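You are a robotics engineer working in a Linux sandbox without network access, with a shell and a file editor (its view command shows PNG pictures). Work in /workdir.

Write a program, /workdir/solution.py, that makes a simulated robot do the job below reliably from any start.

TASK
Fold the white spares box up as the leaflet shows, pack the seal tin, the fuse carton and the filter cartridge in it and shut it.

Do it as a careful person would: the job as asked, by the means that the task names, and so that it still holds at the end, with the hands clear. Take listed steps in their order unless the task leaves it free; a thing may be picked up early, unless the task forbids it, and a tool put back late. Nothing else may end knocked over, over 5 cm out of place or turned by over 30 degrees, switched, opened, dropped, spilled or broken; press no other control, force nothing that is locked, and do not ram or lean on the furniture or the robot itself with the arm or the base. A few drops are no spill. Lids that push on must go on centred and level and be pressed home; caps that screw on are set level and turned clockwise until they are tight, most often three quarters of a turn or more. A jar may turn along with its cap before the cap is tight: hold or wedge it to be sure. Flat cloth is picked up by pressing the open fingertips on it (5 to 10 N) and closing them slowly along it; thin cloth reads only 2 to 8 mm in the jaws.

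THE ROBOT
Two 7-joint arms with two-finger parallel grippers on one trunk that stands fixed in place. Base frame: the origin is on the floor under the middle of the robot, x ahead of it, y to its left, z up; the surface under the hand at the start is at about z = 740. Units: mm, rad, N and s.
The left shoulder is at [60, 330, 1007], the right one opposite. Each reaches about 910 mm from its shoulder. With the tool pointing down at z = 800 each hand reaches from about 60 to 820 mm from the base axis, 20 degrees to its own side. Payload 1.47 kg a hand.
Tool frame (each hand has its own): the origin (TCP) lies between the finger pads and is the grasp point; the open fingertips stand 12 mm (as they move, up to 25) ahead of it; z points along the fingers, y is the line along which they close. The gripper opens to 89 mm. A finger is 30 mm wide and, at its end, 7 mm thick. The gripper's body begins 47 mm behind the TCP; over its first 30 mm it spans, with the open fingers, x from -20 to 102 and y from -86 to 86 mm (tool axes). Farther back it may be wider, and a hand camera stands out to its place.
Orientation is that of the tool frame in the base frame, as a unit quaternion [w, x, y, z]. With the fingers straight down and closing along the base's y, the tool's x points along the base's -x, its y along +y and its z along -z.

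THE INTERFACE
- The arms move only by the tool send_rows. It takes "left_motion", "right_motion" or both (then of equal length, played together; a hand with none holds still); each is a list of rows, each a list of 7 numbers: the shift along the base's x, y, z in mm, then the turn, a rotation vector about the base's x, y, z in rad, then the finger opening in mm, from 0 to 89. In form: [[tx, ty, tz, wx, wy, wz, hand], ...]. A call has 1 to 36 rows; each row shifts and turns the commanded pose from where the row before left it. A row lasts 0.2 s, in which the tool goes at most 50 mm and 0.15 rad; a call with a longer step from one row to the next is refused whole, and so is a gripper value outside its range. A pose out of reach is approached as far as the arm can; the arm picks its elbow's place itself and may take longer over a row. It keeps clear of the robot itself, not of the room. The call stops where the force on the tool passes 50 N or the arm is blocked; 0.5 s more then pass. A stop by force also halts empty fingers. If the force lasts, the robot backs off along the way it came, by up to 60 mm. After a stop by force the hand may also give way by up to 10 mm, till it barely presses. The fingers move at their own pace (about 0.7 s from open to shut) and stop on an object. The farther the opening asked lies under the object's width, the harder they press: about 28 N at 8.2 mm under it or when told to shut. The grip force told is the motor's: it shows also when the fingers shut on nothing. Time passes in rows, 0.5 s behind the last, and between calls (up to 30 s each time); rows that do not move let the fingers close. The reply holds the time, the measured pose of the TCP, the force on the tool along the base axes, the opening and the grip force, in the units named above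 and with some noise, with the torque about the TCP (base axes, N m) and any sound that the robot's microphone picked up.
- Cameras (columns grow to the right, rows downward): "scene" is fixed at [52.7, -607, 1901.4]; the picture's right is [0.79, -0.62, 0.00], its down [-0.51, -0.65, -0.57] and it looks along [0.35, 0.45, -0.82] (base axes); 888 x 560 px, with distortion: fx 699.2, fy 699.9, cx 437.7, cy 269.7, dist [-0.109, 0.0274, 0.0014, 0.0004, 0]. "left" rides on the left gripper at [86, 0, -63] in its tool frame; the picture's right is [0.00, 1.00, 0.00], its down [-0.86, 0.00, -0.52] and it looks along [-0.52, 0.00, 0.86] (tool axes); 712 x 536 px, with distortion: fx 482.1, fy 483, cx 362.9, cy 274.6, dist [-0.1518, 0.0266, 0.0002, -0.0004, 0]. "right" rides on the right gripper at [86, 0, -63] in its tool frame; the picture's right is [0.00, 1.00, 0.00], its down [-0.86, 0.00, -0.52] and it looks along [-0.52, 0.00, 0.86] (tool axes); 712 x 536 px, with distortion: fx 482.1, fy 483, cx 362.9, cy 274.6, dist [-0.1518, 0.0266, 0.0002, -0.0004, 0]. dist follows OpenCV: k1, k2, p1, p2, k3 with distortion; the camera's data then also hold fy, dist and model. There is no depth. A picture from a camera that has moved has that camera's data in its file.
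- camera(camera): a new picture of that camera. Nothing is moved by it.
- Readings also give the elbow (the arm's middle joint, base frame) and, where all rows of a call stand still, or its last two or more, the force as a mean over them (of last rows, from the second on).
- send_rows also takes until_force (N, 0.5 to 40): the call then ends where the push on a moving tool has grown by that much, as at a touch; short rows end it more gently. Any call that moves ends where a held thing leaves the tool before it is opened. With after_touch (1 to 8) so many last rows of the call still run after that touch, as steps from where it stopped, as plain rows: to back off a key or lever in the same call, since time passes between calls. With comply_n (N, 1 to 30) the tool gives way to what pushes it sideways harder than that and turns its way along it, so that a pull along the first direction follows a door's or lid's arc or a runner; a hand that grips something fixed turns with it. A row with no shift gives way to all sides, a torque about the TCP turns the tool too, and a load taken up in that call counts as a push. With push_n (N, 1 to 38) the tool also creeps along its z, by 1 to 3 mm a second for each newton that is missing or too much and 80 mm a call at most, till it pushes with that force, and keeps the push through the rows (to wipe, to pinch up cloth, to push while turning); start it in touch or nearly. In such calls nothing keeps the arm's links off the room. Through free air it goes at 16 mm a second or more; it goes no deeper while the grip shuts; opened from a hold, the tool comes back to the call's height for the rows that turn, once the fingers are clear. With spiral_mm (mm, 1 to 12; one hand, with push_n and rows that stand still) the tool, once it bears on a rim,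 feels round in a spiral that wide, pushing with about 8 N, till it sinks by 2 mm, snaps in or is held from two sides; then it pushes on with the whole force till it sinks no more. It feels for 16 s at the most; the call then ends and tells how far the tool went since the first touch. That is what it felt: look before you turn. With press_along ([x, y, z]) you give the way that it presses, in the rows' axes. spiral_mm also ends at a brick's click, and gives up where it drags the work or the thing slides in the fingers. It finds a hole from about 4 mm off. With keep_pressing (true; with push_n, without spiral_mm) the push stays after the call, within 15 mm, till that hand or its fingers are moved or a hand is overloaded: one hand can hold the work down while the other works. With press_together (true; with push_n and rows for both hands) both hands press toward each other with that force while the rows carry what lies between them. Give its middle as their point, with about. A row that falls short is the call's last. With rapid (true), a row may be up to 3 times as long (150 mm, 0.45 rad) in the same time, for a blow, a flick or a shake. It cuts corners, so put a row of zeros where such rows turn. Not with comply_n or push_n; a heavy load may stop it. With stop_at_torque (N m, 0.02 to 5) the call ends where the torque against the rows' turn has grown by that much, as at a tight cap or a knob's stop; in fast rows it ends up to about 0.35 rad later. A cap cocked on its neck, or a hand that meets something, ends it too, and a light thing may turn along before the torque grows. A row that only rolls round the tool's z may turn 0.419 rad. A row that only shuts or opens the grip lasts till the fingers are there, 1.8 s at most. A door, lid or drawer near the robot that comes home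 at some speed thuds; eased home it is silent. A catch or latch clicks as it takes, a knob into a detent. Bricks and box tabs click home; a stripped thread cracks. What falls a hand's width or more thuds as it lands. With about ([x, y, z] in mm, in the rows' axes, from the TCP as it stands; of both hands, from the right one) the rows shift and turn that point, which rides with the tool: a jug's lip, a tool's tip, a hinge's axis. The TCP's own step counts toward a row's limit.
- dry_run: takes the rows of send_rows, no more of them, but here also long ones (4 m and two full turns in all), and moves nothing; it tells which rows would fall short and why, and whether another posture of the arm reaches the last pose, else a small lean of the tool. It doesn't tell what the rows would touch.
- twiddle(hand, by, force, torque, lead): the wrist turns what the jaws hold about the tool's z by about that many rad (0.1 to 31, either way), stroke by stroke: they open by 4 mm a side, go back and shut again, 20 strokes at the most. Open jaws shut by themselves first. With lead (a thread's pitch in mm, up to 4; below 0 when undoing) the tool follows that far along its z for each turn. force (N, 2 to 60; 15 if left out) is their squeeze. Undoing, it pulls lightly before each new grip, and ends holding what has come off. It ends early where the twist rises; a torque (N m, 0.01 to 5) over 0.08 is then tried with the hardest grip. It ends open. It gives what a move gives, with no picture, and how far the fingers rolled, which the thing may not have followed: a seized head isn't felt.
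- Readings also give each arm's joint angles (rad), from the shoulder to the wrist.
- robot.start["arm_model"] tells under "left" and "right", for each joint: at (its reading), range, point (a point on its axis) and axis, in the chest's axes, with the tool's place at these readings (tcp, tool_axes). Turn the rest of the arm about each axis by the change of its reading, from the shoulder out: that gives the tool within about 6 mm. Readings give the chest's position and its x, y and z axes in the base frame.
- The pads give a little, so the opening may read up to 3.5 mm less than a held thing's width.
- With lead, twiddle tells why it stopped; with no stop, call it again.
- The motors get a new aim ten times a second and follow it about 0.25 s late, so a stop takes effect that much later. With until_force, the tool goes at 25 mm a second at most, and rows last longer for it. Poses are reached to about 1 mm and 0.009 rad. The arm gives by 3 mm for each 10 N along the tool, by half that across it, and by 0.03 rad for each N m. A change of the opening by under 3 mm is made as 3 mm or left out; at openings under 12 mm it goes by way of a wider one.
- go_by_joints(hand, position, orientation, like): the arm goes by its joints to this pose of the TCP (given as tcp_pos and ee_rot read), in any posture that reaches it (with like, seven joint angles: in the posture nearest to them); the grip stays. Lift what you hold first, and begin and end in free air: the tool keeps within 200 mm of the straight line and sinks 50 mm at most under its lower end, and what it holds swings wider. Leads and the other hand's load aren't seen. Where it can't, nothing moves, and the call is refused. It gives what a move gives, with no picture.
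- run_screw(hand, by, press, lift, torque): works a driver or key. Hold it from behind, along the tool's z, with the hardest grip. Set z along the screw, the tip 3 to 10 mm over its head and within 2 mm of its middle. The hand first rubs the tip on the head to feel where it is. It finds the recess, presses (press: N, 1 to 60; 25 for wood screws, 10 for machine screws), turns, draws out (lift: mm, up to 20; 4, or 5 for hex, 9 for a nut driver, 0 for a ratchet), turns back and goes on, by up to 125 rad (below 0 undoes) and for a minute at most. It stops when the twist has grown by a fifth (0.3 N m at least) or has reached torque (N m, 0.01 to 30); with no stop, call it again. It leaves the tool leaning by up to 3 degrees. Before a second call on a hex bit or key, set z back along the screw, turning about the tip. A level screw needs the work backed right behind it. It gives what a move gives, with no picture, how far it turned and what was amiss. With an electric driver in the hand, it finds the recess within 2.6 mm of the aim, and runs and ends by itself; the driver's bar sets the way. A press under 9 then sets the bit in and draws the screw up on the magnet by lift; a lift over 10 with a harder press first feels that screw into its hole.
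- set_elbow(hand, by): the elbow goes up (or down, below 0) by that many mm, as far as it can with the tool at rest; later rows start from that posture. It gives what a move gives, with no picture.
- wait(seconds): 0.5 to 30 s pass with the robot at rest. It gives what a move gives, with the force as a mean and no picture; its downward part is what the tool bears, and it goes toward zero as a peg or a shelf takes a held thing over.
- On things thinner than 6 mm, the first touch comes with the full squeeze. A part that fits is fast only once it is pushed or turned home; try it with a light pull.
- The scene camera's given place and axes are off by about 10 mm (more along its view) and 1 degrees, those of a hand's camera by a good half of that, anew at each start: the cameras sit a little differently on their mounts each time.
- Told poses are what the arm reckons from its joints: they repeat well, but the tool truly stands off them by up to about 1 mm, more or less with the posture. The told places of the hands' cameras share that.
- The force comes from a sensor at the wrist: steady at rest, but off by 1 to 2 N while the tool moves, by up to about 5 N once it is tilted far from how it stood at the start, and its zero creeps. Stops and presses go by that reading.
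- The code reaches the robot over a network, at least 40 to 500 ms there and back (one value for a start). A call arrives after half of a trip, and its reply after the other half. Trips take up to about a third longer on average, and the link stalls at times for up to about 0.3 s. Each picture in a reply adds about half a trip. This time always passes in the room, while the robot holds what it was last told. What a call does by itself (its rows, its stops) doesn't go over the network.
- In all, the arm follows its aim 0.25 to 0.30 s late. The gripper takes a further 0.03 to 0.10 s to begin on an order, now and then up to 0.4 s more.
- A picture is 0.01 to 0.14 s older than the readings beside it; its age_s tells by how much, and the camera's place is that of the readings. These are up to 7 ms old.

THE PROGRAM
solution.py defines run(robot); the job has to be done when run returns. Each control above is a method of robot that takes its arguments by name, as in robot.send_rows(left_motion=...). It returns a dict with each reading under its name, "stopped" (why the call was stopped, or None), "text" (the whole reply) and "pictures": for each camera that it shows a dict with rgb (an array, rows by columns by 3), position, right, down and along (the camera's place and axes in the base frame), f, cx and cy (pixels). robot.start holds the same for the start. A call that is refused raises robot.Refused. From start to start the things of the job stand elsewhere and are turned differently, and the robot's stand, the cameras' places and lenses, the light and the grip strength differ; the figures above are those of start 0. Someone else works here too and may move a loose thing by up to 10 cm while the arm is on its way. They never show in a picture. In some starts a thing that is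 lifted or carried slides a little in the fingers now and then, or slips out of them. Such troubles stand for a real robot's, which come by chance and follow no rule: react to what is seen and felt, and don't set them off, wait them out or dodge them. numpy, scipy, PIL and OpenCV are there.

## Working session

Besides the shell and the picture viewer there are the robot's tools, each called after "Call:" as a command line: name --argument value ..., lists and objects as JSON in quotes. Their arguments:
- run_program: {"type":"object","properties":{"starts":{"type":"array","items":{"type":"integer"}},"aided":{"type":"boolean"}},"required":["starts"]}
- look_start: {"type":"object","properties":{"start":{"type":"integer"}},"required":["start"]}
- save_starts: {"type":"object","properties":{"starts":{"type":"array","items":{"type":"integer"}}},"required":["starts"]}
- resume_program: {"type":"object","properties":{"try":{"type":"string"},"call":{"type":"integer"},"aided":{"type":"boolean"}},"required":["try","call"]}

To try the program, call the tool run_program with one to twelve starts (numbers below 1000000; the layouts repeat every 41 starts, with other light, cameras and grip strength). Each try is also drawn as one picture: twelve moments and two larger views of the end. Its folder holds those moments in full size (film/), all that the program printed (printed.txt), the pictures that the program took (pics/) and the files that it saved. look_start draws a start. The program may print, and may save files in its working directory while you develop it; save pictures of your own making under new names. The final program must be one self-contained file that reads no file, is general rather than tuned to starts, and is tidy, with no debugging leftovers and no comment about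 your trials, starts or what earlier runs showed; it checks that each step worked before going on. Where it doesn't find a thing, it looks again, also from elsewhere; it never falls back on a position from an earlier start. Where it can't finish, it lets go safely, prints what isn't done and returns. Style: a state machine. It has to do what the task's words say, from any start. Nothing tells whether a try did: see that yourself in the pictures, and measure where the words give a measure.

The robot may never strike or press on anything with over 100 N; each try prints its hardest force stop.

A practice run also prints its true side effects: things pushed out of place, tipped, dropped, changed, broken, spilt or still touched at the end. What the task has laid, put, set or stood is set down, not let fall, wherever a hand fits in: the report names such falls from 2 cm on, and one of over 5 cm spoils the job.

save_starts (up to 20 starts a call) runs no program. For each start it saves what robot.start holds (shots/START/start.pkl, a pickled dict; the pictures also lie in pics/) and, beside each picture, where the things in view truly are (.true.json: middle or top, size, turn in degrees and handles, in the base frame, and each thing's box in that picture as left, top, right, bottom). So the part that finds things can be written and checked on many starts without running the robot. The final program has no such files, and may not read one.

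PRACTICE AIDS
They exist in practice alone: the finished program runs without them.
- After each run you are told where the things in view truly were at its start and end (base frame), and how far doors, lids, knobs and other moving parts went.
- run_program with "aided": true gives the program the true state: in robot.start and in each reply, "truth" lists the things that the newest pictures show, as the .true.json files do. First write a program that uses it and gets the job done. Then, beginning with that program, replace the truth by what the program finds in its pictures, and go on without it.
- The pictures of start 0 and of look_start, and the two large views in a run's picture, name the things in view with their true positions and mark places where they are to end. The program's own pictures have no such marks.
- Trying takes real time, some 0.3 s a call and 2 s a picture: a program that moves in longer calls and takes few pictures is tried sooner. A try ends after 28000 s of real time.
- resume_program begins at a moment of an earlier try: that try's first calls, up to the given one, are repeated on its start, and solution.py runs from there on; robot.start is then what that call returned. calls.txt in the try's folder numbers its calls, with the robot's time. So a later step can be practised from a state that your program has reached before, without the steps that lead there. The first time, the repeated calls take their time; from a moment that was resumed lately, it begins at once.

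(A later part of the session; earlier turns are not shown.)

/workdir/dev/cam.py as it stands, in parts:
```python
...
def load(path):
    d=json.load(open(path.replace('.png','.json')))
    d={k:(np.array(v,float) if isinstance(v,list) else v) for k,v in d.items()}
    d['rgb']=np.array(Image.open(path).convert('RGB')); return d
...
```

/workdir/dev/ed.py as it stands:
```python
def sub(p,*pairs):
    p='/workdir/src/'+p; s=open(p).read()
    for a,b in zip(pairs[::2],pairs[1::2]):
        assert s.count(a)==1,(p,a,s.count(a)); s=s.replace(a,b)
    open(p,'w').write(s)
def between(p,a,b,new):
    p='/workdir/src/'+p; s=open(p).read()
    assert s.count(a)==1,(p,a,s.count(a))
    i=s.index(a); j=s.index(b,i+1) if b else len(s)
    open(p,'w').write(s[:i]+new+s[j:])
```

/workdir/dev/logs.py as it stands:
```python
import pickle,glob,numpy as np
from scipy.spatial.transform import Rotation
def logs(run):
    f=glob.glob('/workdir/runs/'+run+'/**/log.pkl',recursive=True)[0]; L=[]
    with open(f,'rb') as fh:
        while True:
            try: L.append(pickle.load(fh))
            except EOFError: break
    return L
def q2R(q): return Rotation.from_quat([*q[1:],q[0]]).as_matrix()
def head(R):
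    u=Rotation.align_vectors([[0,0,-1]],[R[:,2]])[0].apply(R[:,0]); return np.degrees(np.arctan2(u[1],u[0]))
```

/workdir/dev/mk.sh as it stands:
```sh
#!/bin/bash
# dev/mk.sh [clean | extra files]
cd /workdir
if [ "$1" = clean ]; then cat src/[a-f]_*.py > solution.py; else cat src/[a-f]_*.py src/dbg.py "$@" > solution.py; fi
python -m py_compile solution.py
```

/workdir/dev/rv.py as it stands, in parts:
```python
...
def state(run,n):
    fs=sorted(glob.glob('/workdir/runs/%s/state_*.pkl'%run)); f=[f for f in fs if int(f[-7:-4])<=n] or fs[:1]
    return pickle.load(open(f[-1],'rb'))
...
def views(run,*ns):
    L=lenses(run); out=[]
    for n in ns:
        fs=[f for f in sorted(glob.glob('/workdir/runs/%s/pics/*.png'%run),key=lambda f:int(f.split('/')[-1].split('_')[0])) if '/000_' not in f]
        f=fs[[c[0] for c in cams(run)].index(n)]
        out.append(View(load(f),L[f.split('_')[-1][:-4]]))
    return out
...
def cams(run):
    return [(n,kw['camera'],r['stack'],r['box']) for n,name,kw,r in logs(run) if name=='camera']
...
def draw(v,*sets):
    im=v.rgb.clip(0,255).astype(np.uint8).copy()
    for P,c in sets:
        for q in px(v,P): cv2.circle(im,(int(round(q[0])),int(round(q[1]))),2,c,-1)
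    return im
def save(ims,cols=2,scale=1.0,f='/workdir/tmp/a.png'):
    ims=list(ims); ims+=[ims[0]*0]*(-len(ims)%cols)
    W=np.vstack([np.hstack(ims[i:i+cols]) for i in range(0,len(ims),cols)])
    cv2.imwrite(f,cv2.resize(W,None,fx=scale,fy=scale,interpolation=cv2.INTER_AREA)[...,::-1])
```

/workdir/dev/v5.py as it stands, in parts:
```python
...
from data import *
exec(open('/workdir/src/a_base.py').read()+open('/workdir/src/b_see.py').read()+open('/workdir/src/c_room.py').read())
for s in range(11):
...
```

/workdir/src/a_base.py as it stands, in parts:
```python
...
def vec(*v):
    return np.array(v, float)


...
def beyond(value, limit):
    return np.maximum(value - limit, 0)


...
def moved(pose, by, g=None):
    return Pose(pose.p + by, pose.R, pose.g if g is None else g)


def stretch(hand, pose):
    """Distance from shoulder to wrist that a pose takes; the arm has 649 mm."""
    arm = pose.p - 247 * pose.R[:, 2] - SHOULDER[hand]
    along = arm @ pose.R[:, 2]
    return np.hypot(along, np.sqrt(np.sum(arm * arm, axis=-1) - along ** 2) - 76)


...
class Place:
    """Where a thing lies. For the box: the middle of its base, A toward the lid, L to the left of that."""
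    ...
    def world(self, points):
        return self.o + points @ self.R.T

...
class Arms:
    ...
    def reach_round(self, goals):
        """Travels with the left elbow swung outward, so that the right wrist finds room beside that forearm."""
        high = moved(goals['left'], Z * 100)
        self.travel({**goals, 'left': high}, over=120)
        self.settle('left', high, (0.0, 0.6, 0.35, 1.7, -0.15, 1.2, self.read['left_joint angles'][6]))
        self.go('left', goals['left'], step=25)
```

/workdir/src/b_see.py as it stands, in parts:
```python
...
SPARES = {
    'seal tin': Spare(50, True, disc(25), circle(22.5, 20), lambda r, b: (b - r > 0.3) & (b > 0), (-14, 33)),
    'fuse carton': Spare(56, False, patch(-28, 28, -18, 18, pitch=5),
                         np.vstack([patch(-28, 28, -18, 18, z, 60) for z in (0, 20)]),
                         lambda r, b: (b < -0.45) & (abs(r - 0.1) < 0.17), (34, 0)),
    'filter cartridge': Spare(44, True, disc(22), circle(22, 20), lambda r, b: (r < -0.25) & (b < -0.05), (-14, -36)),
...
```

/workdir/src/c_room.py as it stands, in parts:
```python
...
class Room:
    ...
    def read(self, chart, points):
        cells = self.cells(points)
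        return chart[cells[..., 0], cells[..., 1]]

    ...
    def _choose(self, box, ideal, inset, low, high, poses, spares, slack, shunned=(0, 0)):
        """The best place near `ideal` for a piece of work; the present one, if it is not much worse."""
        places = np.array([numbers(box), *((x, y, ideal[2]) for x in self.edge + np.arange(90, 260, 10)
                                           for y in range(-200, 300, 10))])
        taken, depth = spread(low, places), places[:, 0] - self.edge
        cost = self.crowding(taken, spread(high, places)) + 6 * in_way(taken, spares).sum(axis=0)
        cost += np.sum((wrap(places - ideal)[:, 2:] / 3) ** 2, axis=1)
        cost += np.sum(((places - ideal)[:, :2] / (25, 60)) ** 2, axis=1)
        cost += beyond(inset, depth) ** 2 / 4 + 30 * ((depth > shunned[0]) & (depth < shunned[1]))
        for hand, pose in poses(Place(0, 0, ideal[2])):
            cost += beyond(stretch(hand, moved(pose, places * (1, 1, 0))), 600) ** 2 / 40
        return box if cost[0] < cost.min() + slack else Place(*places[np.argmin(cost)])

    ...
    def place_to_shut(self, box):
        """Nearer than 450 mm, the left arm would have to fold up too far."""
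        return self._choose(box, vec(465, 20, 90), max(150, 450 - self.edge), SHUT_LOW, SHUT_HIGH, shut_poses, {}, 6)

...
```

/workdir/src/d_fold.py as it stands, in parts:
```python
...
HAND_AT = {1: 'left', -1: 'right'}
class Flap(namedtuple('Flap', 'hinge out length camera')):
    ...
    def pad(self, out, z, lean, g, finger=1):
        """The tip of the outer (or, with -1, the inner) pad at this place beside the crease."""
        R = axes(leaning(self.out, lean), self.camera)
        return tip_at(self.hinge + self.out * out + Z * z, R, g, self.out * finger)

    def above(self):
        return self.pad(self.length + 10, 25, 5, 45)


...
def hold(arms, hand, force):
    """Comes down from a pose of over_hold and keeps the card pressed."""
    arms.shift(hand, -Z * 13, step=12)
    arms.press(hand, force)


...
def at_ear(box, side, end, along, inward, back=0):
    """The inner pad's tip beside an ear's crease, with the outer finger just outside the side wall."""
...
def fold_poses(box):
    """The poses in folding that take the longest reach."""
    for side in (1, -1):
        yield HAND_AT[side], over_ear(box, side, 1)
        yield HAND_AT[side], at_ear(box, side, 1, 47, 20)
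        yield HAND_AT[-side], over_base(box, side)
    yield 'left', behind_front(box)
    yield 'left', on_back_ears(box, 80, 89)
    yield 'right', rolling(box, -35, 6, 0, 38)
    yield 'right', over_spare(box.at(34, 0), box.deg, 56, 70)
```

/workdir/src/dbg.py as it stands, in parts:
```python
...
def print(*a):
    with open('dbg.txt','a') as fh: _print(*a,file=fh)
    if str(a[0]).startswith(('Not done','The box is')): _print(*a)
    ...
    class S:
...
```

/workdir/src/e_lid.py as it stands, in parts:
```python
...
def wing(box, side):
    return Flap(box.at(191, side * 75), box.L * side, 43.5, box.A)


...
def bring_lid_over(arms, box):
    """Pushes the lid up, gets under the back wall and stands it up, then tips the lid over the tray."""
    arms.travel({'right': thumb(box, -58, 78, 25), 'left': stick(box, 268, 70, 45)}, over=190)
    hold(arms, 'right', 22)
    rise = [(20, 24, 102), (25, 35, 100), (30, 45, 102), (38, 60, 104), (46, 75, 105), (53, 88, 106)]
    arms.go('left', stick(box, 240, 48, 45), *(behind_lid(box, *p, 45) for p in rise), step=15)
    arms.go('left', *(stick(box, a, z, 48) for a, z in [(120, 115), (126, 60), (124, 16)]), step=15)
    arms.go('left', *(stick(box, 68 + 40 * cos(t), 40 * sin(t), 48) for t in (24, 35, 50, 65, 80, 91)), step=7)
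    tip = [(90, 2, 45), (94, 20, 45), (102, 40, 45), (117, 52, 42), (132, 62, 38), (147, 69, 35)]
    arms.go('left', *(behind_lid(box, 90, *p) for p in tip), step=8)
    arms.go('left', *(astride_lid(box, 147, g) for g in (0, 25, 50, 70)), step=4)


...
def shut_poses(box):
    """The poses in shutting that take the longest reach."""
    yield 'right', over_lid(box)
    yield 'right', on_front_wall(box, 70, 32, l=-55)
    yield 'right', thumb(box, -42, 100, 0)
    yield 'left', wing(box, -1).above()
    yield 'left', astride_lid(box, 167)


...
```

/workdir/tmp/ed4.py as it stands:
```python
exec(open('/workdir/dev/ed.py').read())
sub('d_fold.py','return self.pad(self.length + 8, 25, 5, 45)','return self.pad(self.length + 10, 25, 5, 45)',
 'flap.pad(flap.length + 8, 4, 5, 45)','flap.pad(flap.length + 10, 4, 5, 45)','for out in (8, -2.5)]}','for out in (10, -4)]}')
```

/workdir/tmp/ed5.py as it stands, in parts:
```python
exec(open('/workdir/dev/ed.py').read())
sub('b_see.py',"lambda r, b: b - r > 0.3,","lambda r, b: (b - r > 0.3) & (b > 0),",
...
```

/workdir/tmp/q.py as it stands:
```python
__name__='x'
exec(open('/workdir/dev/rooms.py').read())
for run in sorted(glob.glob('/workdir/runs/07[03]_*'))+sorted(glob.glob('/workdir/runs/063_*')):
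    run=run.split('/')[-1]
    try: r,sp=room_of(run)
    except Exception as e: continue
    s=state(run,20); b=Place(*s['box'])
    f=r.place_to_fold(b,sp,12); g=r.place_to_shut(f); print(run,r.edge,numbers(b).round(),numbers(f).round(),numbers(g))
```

```bash
cd /workdir; python dev/log.py 075_start1 96 128 | cut -c1-190; python - <<'EOF'
exec(open('/workdir/dev/rv.py').read())
for n in (100,105,115): print(n,state('075_start1',n)['spares'])
print([c[:3] for c in cams('075_start1') if 95<c[0]<120])
r='075_start1'
ns=[c[0] for c in cams(r) if 100<c[0]<120]
V=views(r,*ns); S=state(r,105)['spares']
save([draw(v,(Place(*S['seal tin']).world(SPARES['seal tin'].face),(255,0,0))) for v in V][:4],2,0.8)
EOF
```

```text
96 t503 look.travel |l -81,94,341 f=-1,0,-1 w88.9 |r -80,-95,339 f=0,2,1 w88.9   | 
97 t505 look.settle |l -82,95,340 f=-1,0,-1 w88.9   | 
98 t508 look.settle |r -79,-95,340 f=0,1,1 w88.9   | 
101 t512 take.travel |l -3,222,358 f=-1,0,0 w88.9 |r -155,-252,81 f=-1,0,0 w75.6   | 
103 t514 pack.take |r -158,-256,29 f=-0,1,-0 w61.6   | tin@405,-147,10
104 t516 take.lower |r -158,-255,9 f=-1,1,-0 w61.6   | 
105 t518 take.shift |r -158,-255,6 f=-1,1,-0 w40.3   | 
106 t518 let_go.shift |l -3,221,358 f=-1,0,-1 w88.9   | 
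107 t520 let_go.shift |r -158,-256,75 f=-0,1,-0 w40.3   | 
108 t523 back_off.travel |l -142,274,359 f=-0,0,-0 w88.9 |r -131,-566,359 f=-0,1,0 w88.9   | 
109 t525 back_off.settle |l -142,274,359 f=-1,0,-0 w88.9   | 
110 t526 back_off.settle |r -131,-566,360 f=-0,1,0 w88.9   | 
111 t529 look.travel |l -82,95,340 f=-1,0,-0 w88.9 |r -79,-94,339 f=0,1,1 w88.9   | 
112 t531 look.settle |l -82,94,341 f=-1,0,-0 w88.9   | 
113 t532 look.settle |r -79,-95,341 f=0,1,1 w88.9   | 
116 t535 take.travel |l -3,222,358 f=-1,0,-0 w88.9 |r -105,-291,81 f=-0,1,-0 w75.6   | 
118 t537 pack.take |r -108,-292,29 f=-0,1,-0 w61.6   | 
119 t539 take.lower |r -107,-292,9 f=-0,1,-0 w61.6   | 
120 t541 take.shift |r -107,-292,7 f=-0,1,-0 w49.7   | tin@405,-146,10
121 t545 pack.carry |r -14,33,71 f=-1,1,-0 w49.7   | tin@503,176,74
123 t547 set_down.carry |r -14,33,47 f=-0,1,-1 w49.7   | tin@503,176,50
124 t551 set_down.lower |r -14,33,10 f=-0,1,-0 w49.7 STOP  | tin@503,177,13
125 t552 set_down.shift |r -14,33,11 f=-0,1,-0 w56.9   | 
126 t554 pack.set_down |r -15,33,101 f=-0,0,-0 w88.9   | 
100 {'seal tin': array([ 357.0613066 , -105.68579259,    0.        ]), 'fuse carton': array([ 629.12725865, -126.19607976,   78.        ]), 'filter cartridge': array([552.80884577, -92.01541208,   0.        ])}
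105 {'seal tin': array([ 353.87616038, -109.65902642,    0.        ]), 'fuse carton': array([ 629.12725865, -126.19607976,   78.        ]), 'filter cartridge': array([552.80884577, -92.01541208,   0.        ])}
115 {'seal tin': array([ 405.90009682, -144.41332492,    0.        ]), 'fuse carton': array([ 628.94269495, -125.93067046,   78.        ]), 'filter cartridge': array([552.64733267, -91.99521924,   0.        ])}
[(99, 'left', ['inspect_tray', 'locate', 'look', 'view']), (100, 'right', ['inspect_tray', 'locate', 'look', 'view']), (102, 'right', ['pack', 'take', 'revisit', 'view']), (114, 'left', ['inspect_tray', 'locate', 'look', 'view']), (115, 'right', ['inspect_tray', 'locate', 'look', 'view']), (117, 'right', ['pack', 'take', 'revisit', 'view'])]
```

View /workdir/tmp/a.png

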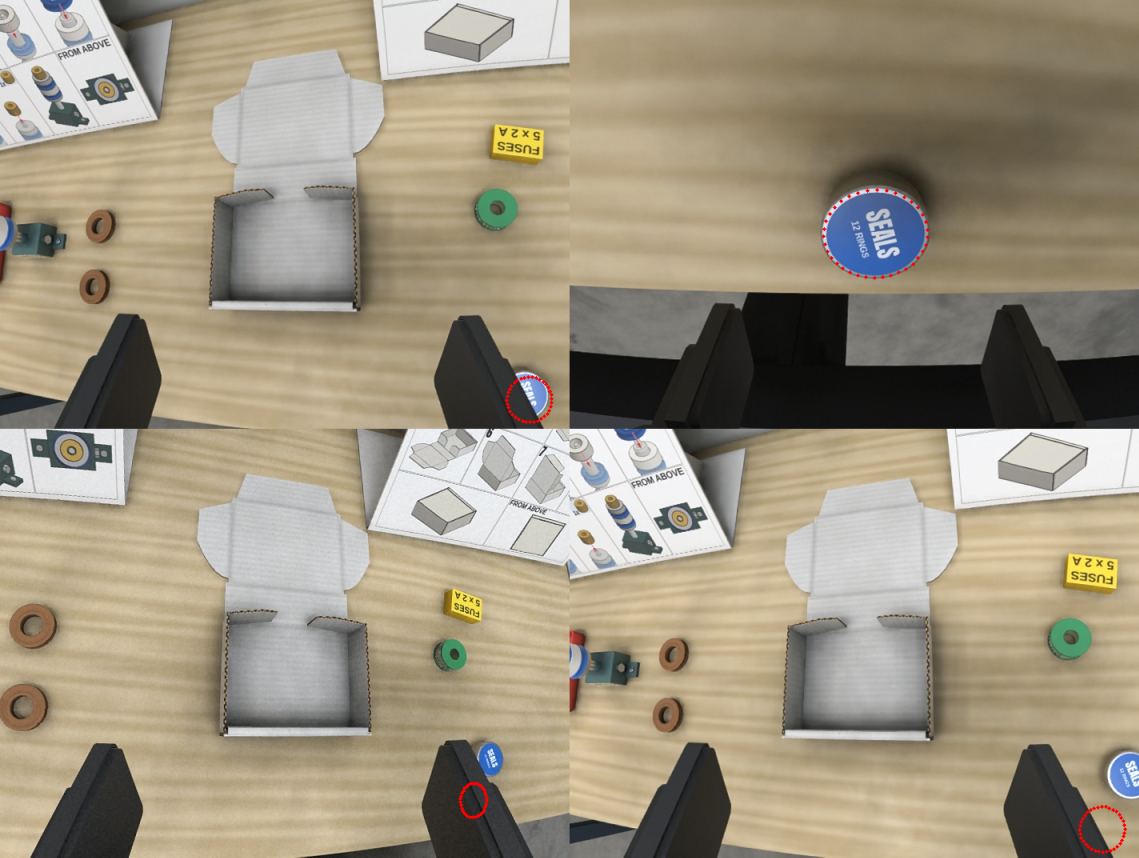

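```bash
cd /workdir; python - <<'EOF'
import json,glob
seen=set()
for f in sorted(glob.glob('shots/*/pics/*.true.json')):
    d=json.load(open(f)); d=d if isinstance(d,list) else d.get('things',d)
    for t in d:
        if 'leaflet' in t['name'] or 'sheet' in t['name'] or 'card' in t['name']:
            k=(f.split('/')[1],t['name'])
            if k not in seen: seen.add(k); print(k,{a:b for a,b in t.items() if a not in('name','box')})
EOF
ls shots | tr '\n' ' '
```

```text
('12', 'box leaflet') {'centre': [700.0, -293.0, 873.0], 'size': [420.0, 193.0, 265.0], 'yaw': -91.0, 'tilt': 0, 'foot_top_z': [740.0, 1005.0]}
('16', 'box leaflet') {'centre': [771.0, -244.0, 873.0], 'size': [420.0, 193.0, 265.0], 'yaw': -90.0, 'tilt': 0, 'foot_top_z': [740.0, 1005.0]}
('17', 'box leaflet') {'centre': [754.0, -222.0, 873.0], 'size': [420.0, 193.0, 265.0], 'yaw': -90.0, 'tilt': 0, 'foot_top_z': [740.0, 1005.0]}
('20', 'box leaflet') {'centre': [821.0, -244.0, 873.0], 'size': [420.0, 193.0, 265.0], 'yaw': -90.0, 'tilt': 0, 'foot_top_z': [740.0, 1005.0]}
('21', 'box leaflet') {'centre': [749.0, -278.0, 873.0], 'size': [420.0, 193.0, 265.0], 'yaw': -87.0, 'tilt': 0, 'foot_top_z': [740.0, 1005.0]}
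('23', 'box leaflet') {'centre': [763.0, -165.0, 873.0], 'size': [420.0, 193.0, 265.0], 'yaw': -81.0, 'tilt': 0, 'foot_top_z': [740.0, 1005.0]}
('28', 'box leaflet') {'centre': [839.0, -216.0, 873.0], 'size': [420.0, 193.0, 265.0], 'yaw': -85.0, 'tilt': 0, 'foot_top_z': [740.0, 1005.0]}
('29', 'box leaflet') {'centre': [812.0, -177.0, 873.0], 'size': [420.0, 193.0, 265.0], 'yaw': -91.0, 'tilt': 0, 'foot_top_z': [740.0, 1005.0]}
('4', 'box leaflet') {'centre': [821.0, -294.0, 873.0], 'size': [420.0, 193.0, 265.0], 'yaw': -90.0, 'tilt': 0, 'foot_top_z': [740.0, 1005.0]}
0 1 10 11 12 13 14 15 16 17 18 19 2 20 21 22 23 24 25 26 27 28 29 3 4 5 6 7 8 9 
```

View /workdir/runs/073_start12/film/04_151s.png

```text
The path /workdir/runs/073_start12/film/04_151s.png does not exist. Please provide a valid path.
```

```bash
cd /workdir; ls runs/073_start12/film; python - <<'EOF'
exec(open('/workdir/dev/rv.py').read())
fs=sorted(glob.glob('/workdir/runs/073_start12/film/*.png'))
save([cv2.imread(f)[...,::-1] for f in fs[3:7]],2,0.85)
EOF
```

```text
00_0s.png
01_42s.png
02_68s.png
03_105s.png
04_134s.png
05_195s.png
06_246s.png
07_343s.png
08_424s.png
09_588s.png
10_687s.png
11_767s.png
```

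View /workdir/tmp/a.png

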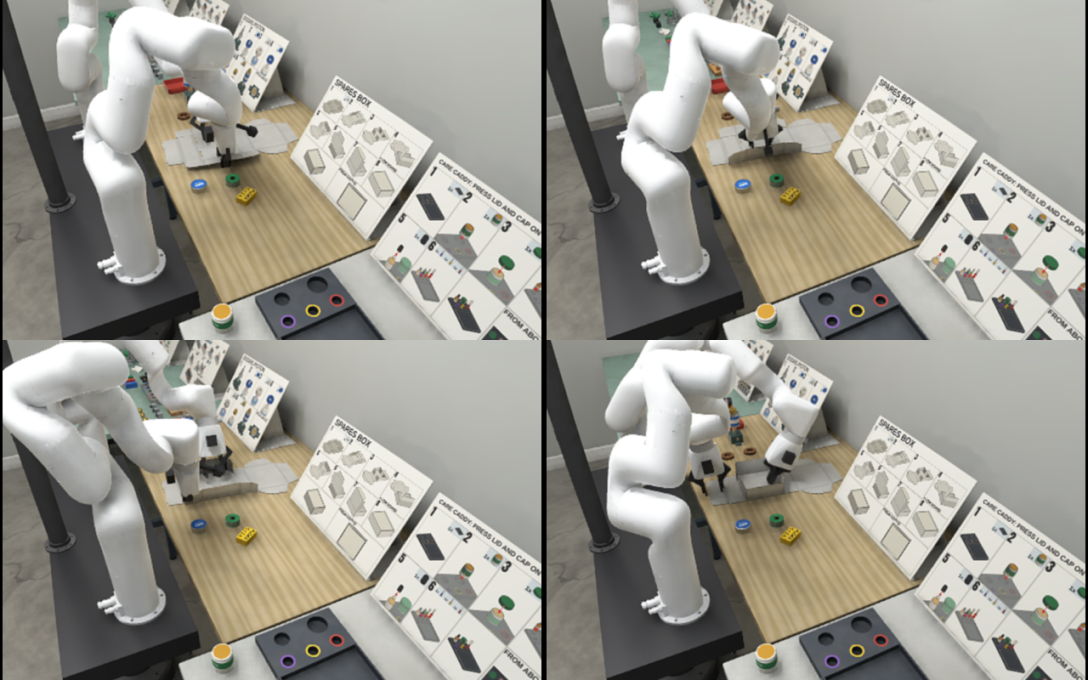

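```bash
cd /workdir; cat > tmp/ed1.py <<'EOF'
exec(open('/workdir/dev/ed.py').read())
sub('c_room.py',"            cost += beyond(stretch(hand, moved(pose, places * (1, 1, 0))), 600) ** 2 / 40\n",
"            reach = stretch(hand, moved(pose, places * (1, 1, 0)))\n            cost += beyond(reach, 600) ** 2 / 40 + beyond(190, reach) ** 2 / 4\n",
"""        \"\"\"Nearer than 450 mm, the left arm would have to fold up too far.\"\"\"
""","","max(150, 450 - self.edge)","150")
sub('d_fold.py','''"""The poses in folding that take the longest reach."""''','''"""The poses in folding that take the longest and the shortest reach."""''',
"        yield HAND_AT[side], at_ear(box, side, 1, 47, 20)\n","        yield HAND_AT[side], at_ear(box, side, 1, 47, 20)\n        yield HAND_AT[side], at_ear(box, side, -1, 56, -36)\n")
sub('e_lid.py','''"""The poses in shutting that take the longest reach."""''','''"""The poses in shutting that take the longest and the shortest reach."""''',
"    yield 'left', wing(box, -1).above()\n","    yield 'left', wing(box, -1).above()\n    yield 'left', wing(box, 1).pad(22, 50, 20, 45)\n",
"hold(arms, 'right', 22)","hold(arms, 'right', 15)")
sub('a_base.py',"(0.0, 0.6, 0.35, 1.7, -0.15, 1.2,","(-0.2, 0.6, 0.7, 1.7, -0.4, 1.2,")
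sub('a_base.py','"""Distance from shoulder to wrist that a pose takes; the arm has 649 mm."""','"""Distance from shoulder to wrist that a pose takes; the arm spans from 170 to 649 mm."""')
EOF
python tmp/ed1.py; python tmp/q.py; dev/mk.sh
```

```text
070_start12 208.0 [483. 100. -18.] [448. 120.   0.] [418. -40.  90.]
070_start13 256.0 [386. -72.  29.] [446.  40.   0.] [466. -60.  90.]
070_start16 256.0 [522.  92.   5.] [446. 100.   0.] [466.  20.  90.]
070_start20 304.0 [578. 123. 156.] [504. 130.   0.] [464.  20.  90.]
070_start22 304.0 [521. 233.  14.] [454. 200.   0.] [464.  20.  90.]
070_start3 356.0 [ 634.  233. -157.] [506. 120.   0.] [506.  20.  90.]
073_start0 256.0 [449. 150.   6.] [449. 150.   6.] [466.  20.  90.]
073_start1 308.0 [457. 159. -14.] [498. 120.   0.] [468.  20.  90.]
073_start12 204.0 [483. 100. -17.] [444. 120.   0.] [414. -50.  90.]
073_start20 304.0 [578. 123. 156.] [504. 130.   0.] [464.  20.  90.]
073_start3 356.0 [ 633.  233. -157.] [506. 120.   0.] [506.  20.  90.]
073_start9 356.0 [576. -40.  46.] [506.  70.   0.] [506. -60.  90.]
063_start0 256.0 [449. 150.   6.] [449. 150.   6.] [466.  20.  90.]
063_start1 308.0 [457. 159. -14.] [498. 120.   0.] [468.  20.  90.]
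063_start2 256.0 [549. 146.  -9.] [446. 160.   0.] [466.  20.  90.]
063_start3 356.0 [ 633.  233. -157.] [506. 120.   0.] [506.  20.  90.]
063_start5 304.0 [455.  99.  -8.] [494. 100.   0.] [464. -10.  90.]
063_start9 352.0 [577. -39.  46.] [502.  60.   0.] [502. -60.  90.]
```

```bash
cd /workdir; cat > tmp/ed1.py <<'EOF'
exec(open('/workdir/dev/ed.py').read())
sub('c_room.py',"        return self._choose(box, vec(465, 20, 90), 150,","""        \"\"\"Nearer than 455 mm, the left arm comes too close to the trunk.\"\"\"
        return self._choose(box, vec(465, 20, 90), max(150, 455 - self.edge),""")
sub('e_lid.py','''"""The poses in shutting that take the longest and the shortest reach."""''','''"""The poses in shutting that take the longest reach."""''',
"    yield 'left', wing(box, 1).pad(22, 50, 20, 45)\n","")
EOF
python tmp/ed1.py; python tmp/q.py | grep start12; dev/mk.sh
```

```text
070_start12 208.0 [483. 100. -18.] [448. 120.   0.] [448. -10.  90.]
073_start12 204.0 [483. 100. -17.] [444. 120.   0.] [444. -10.  90.]
```

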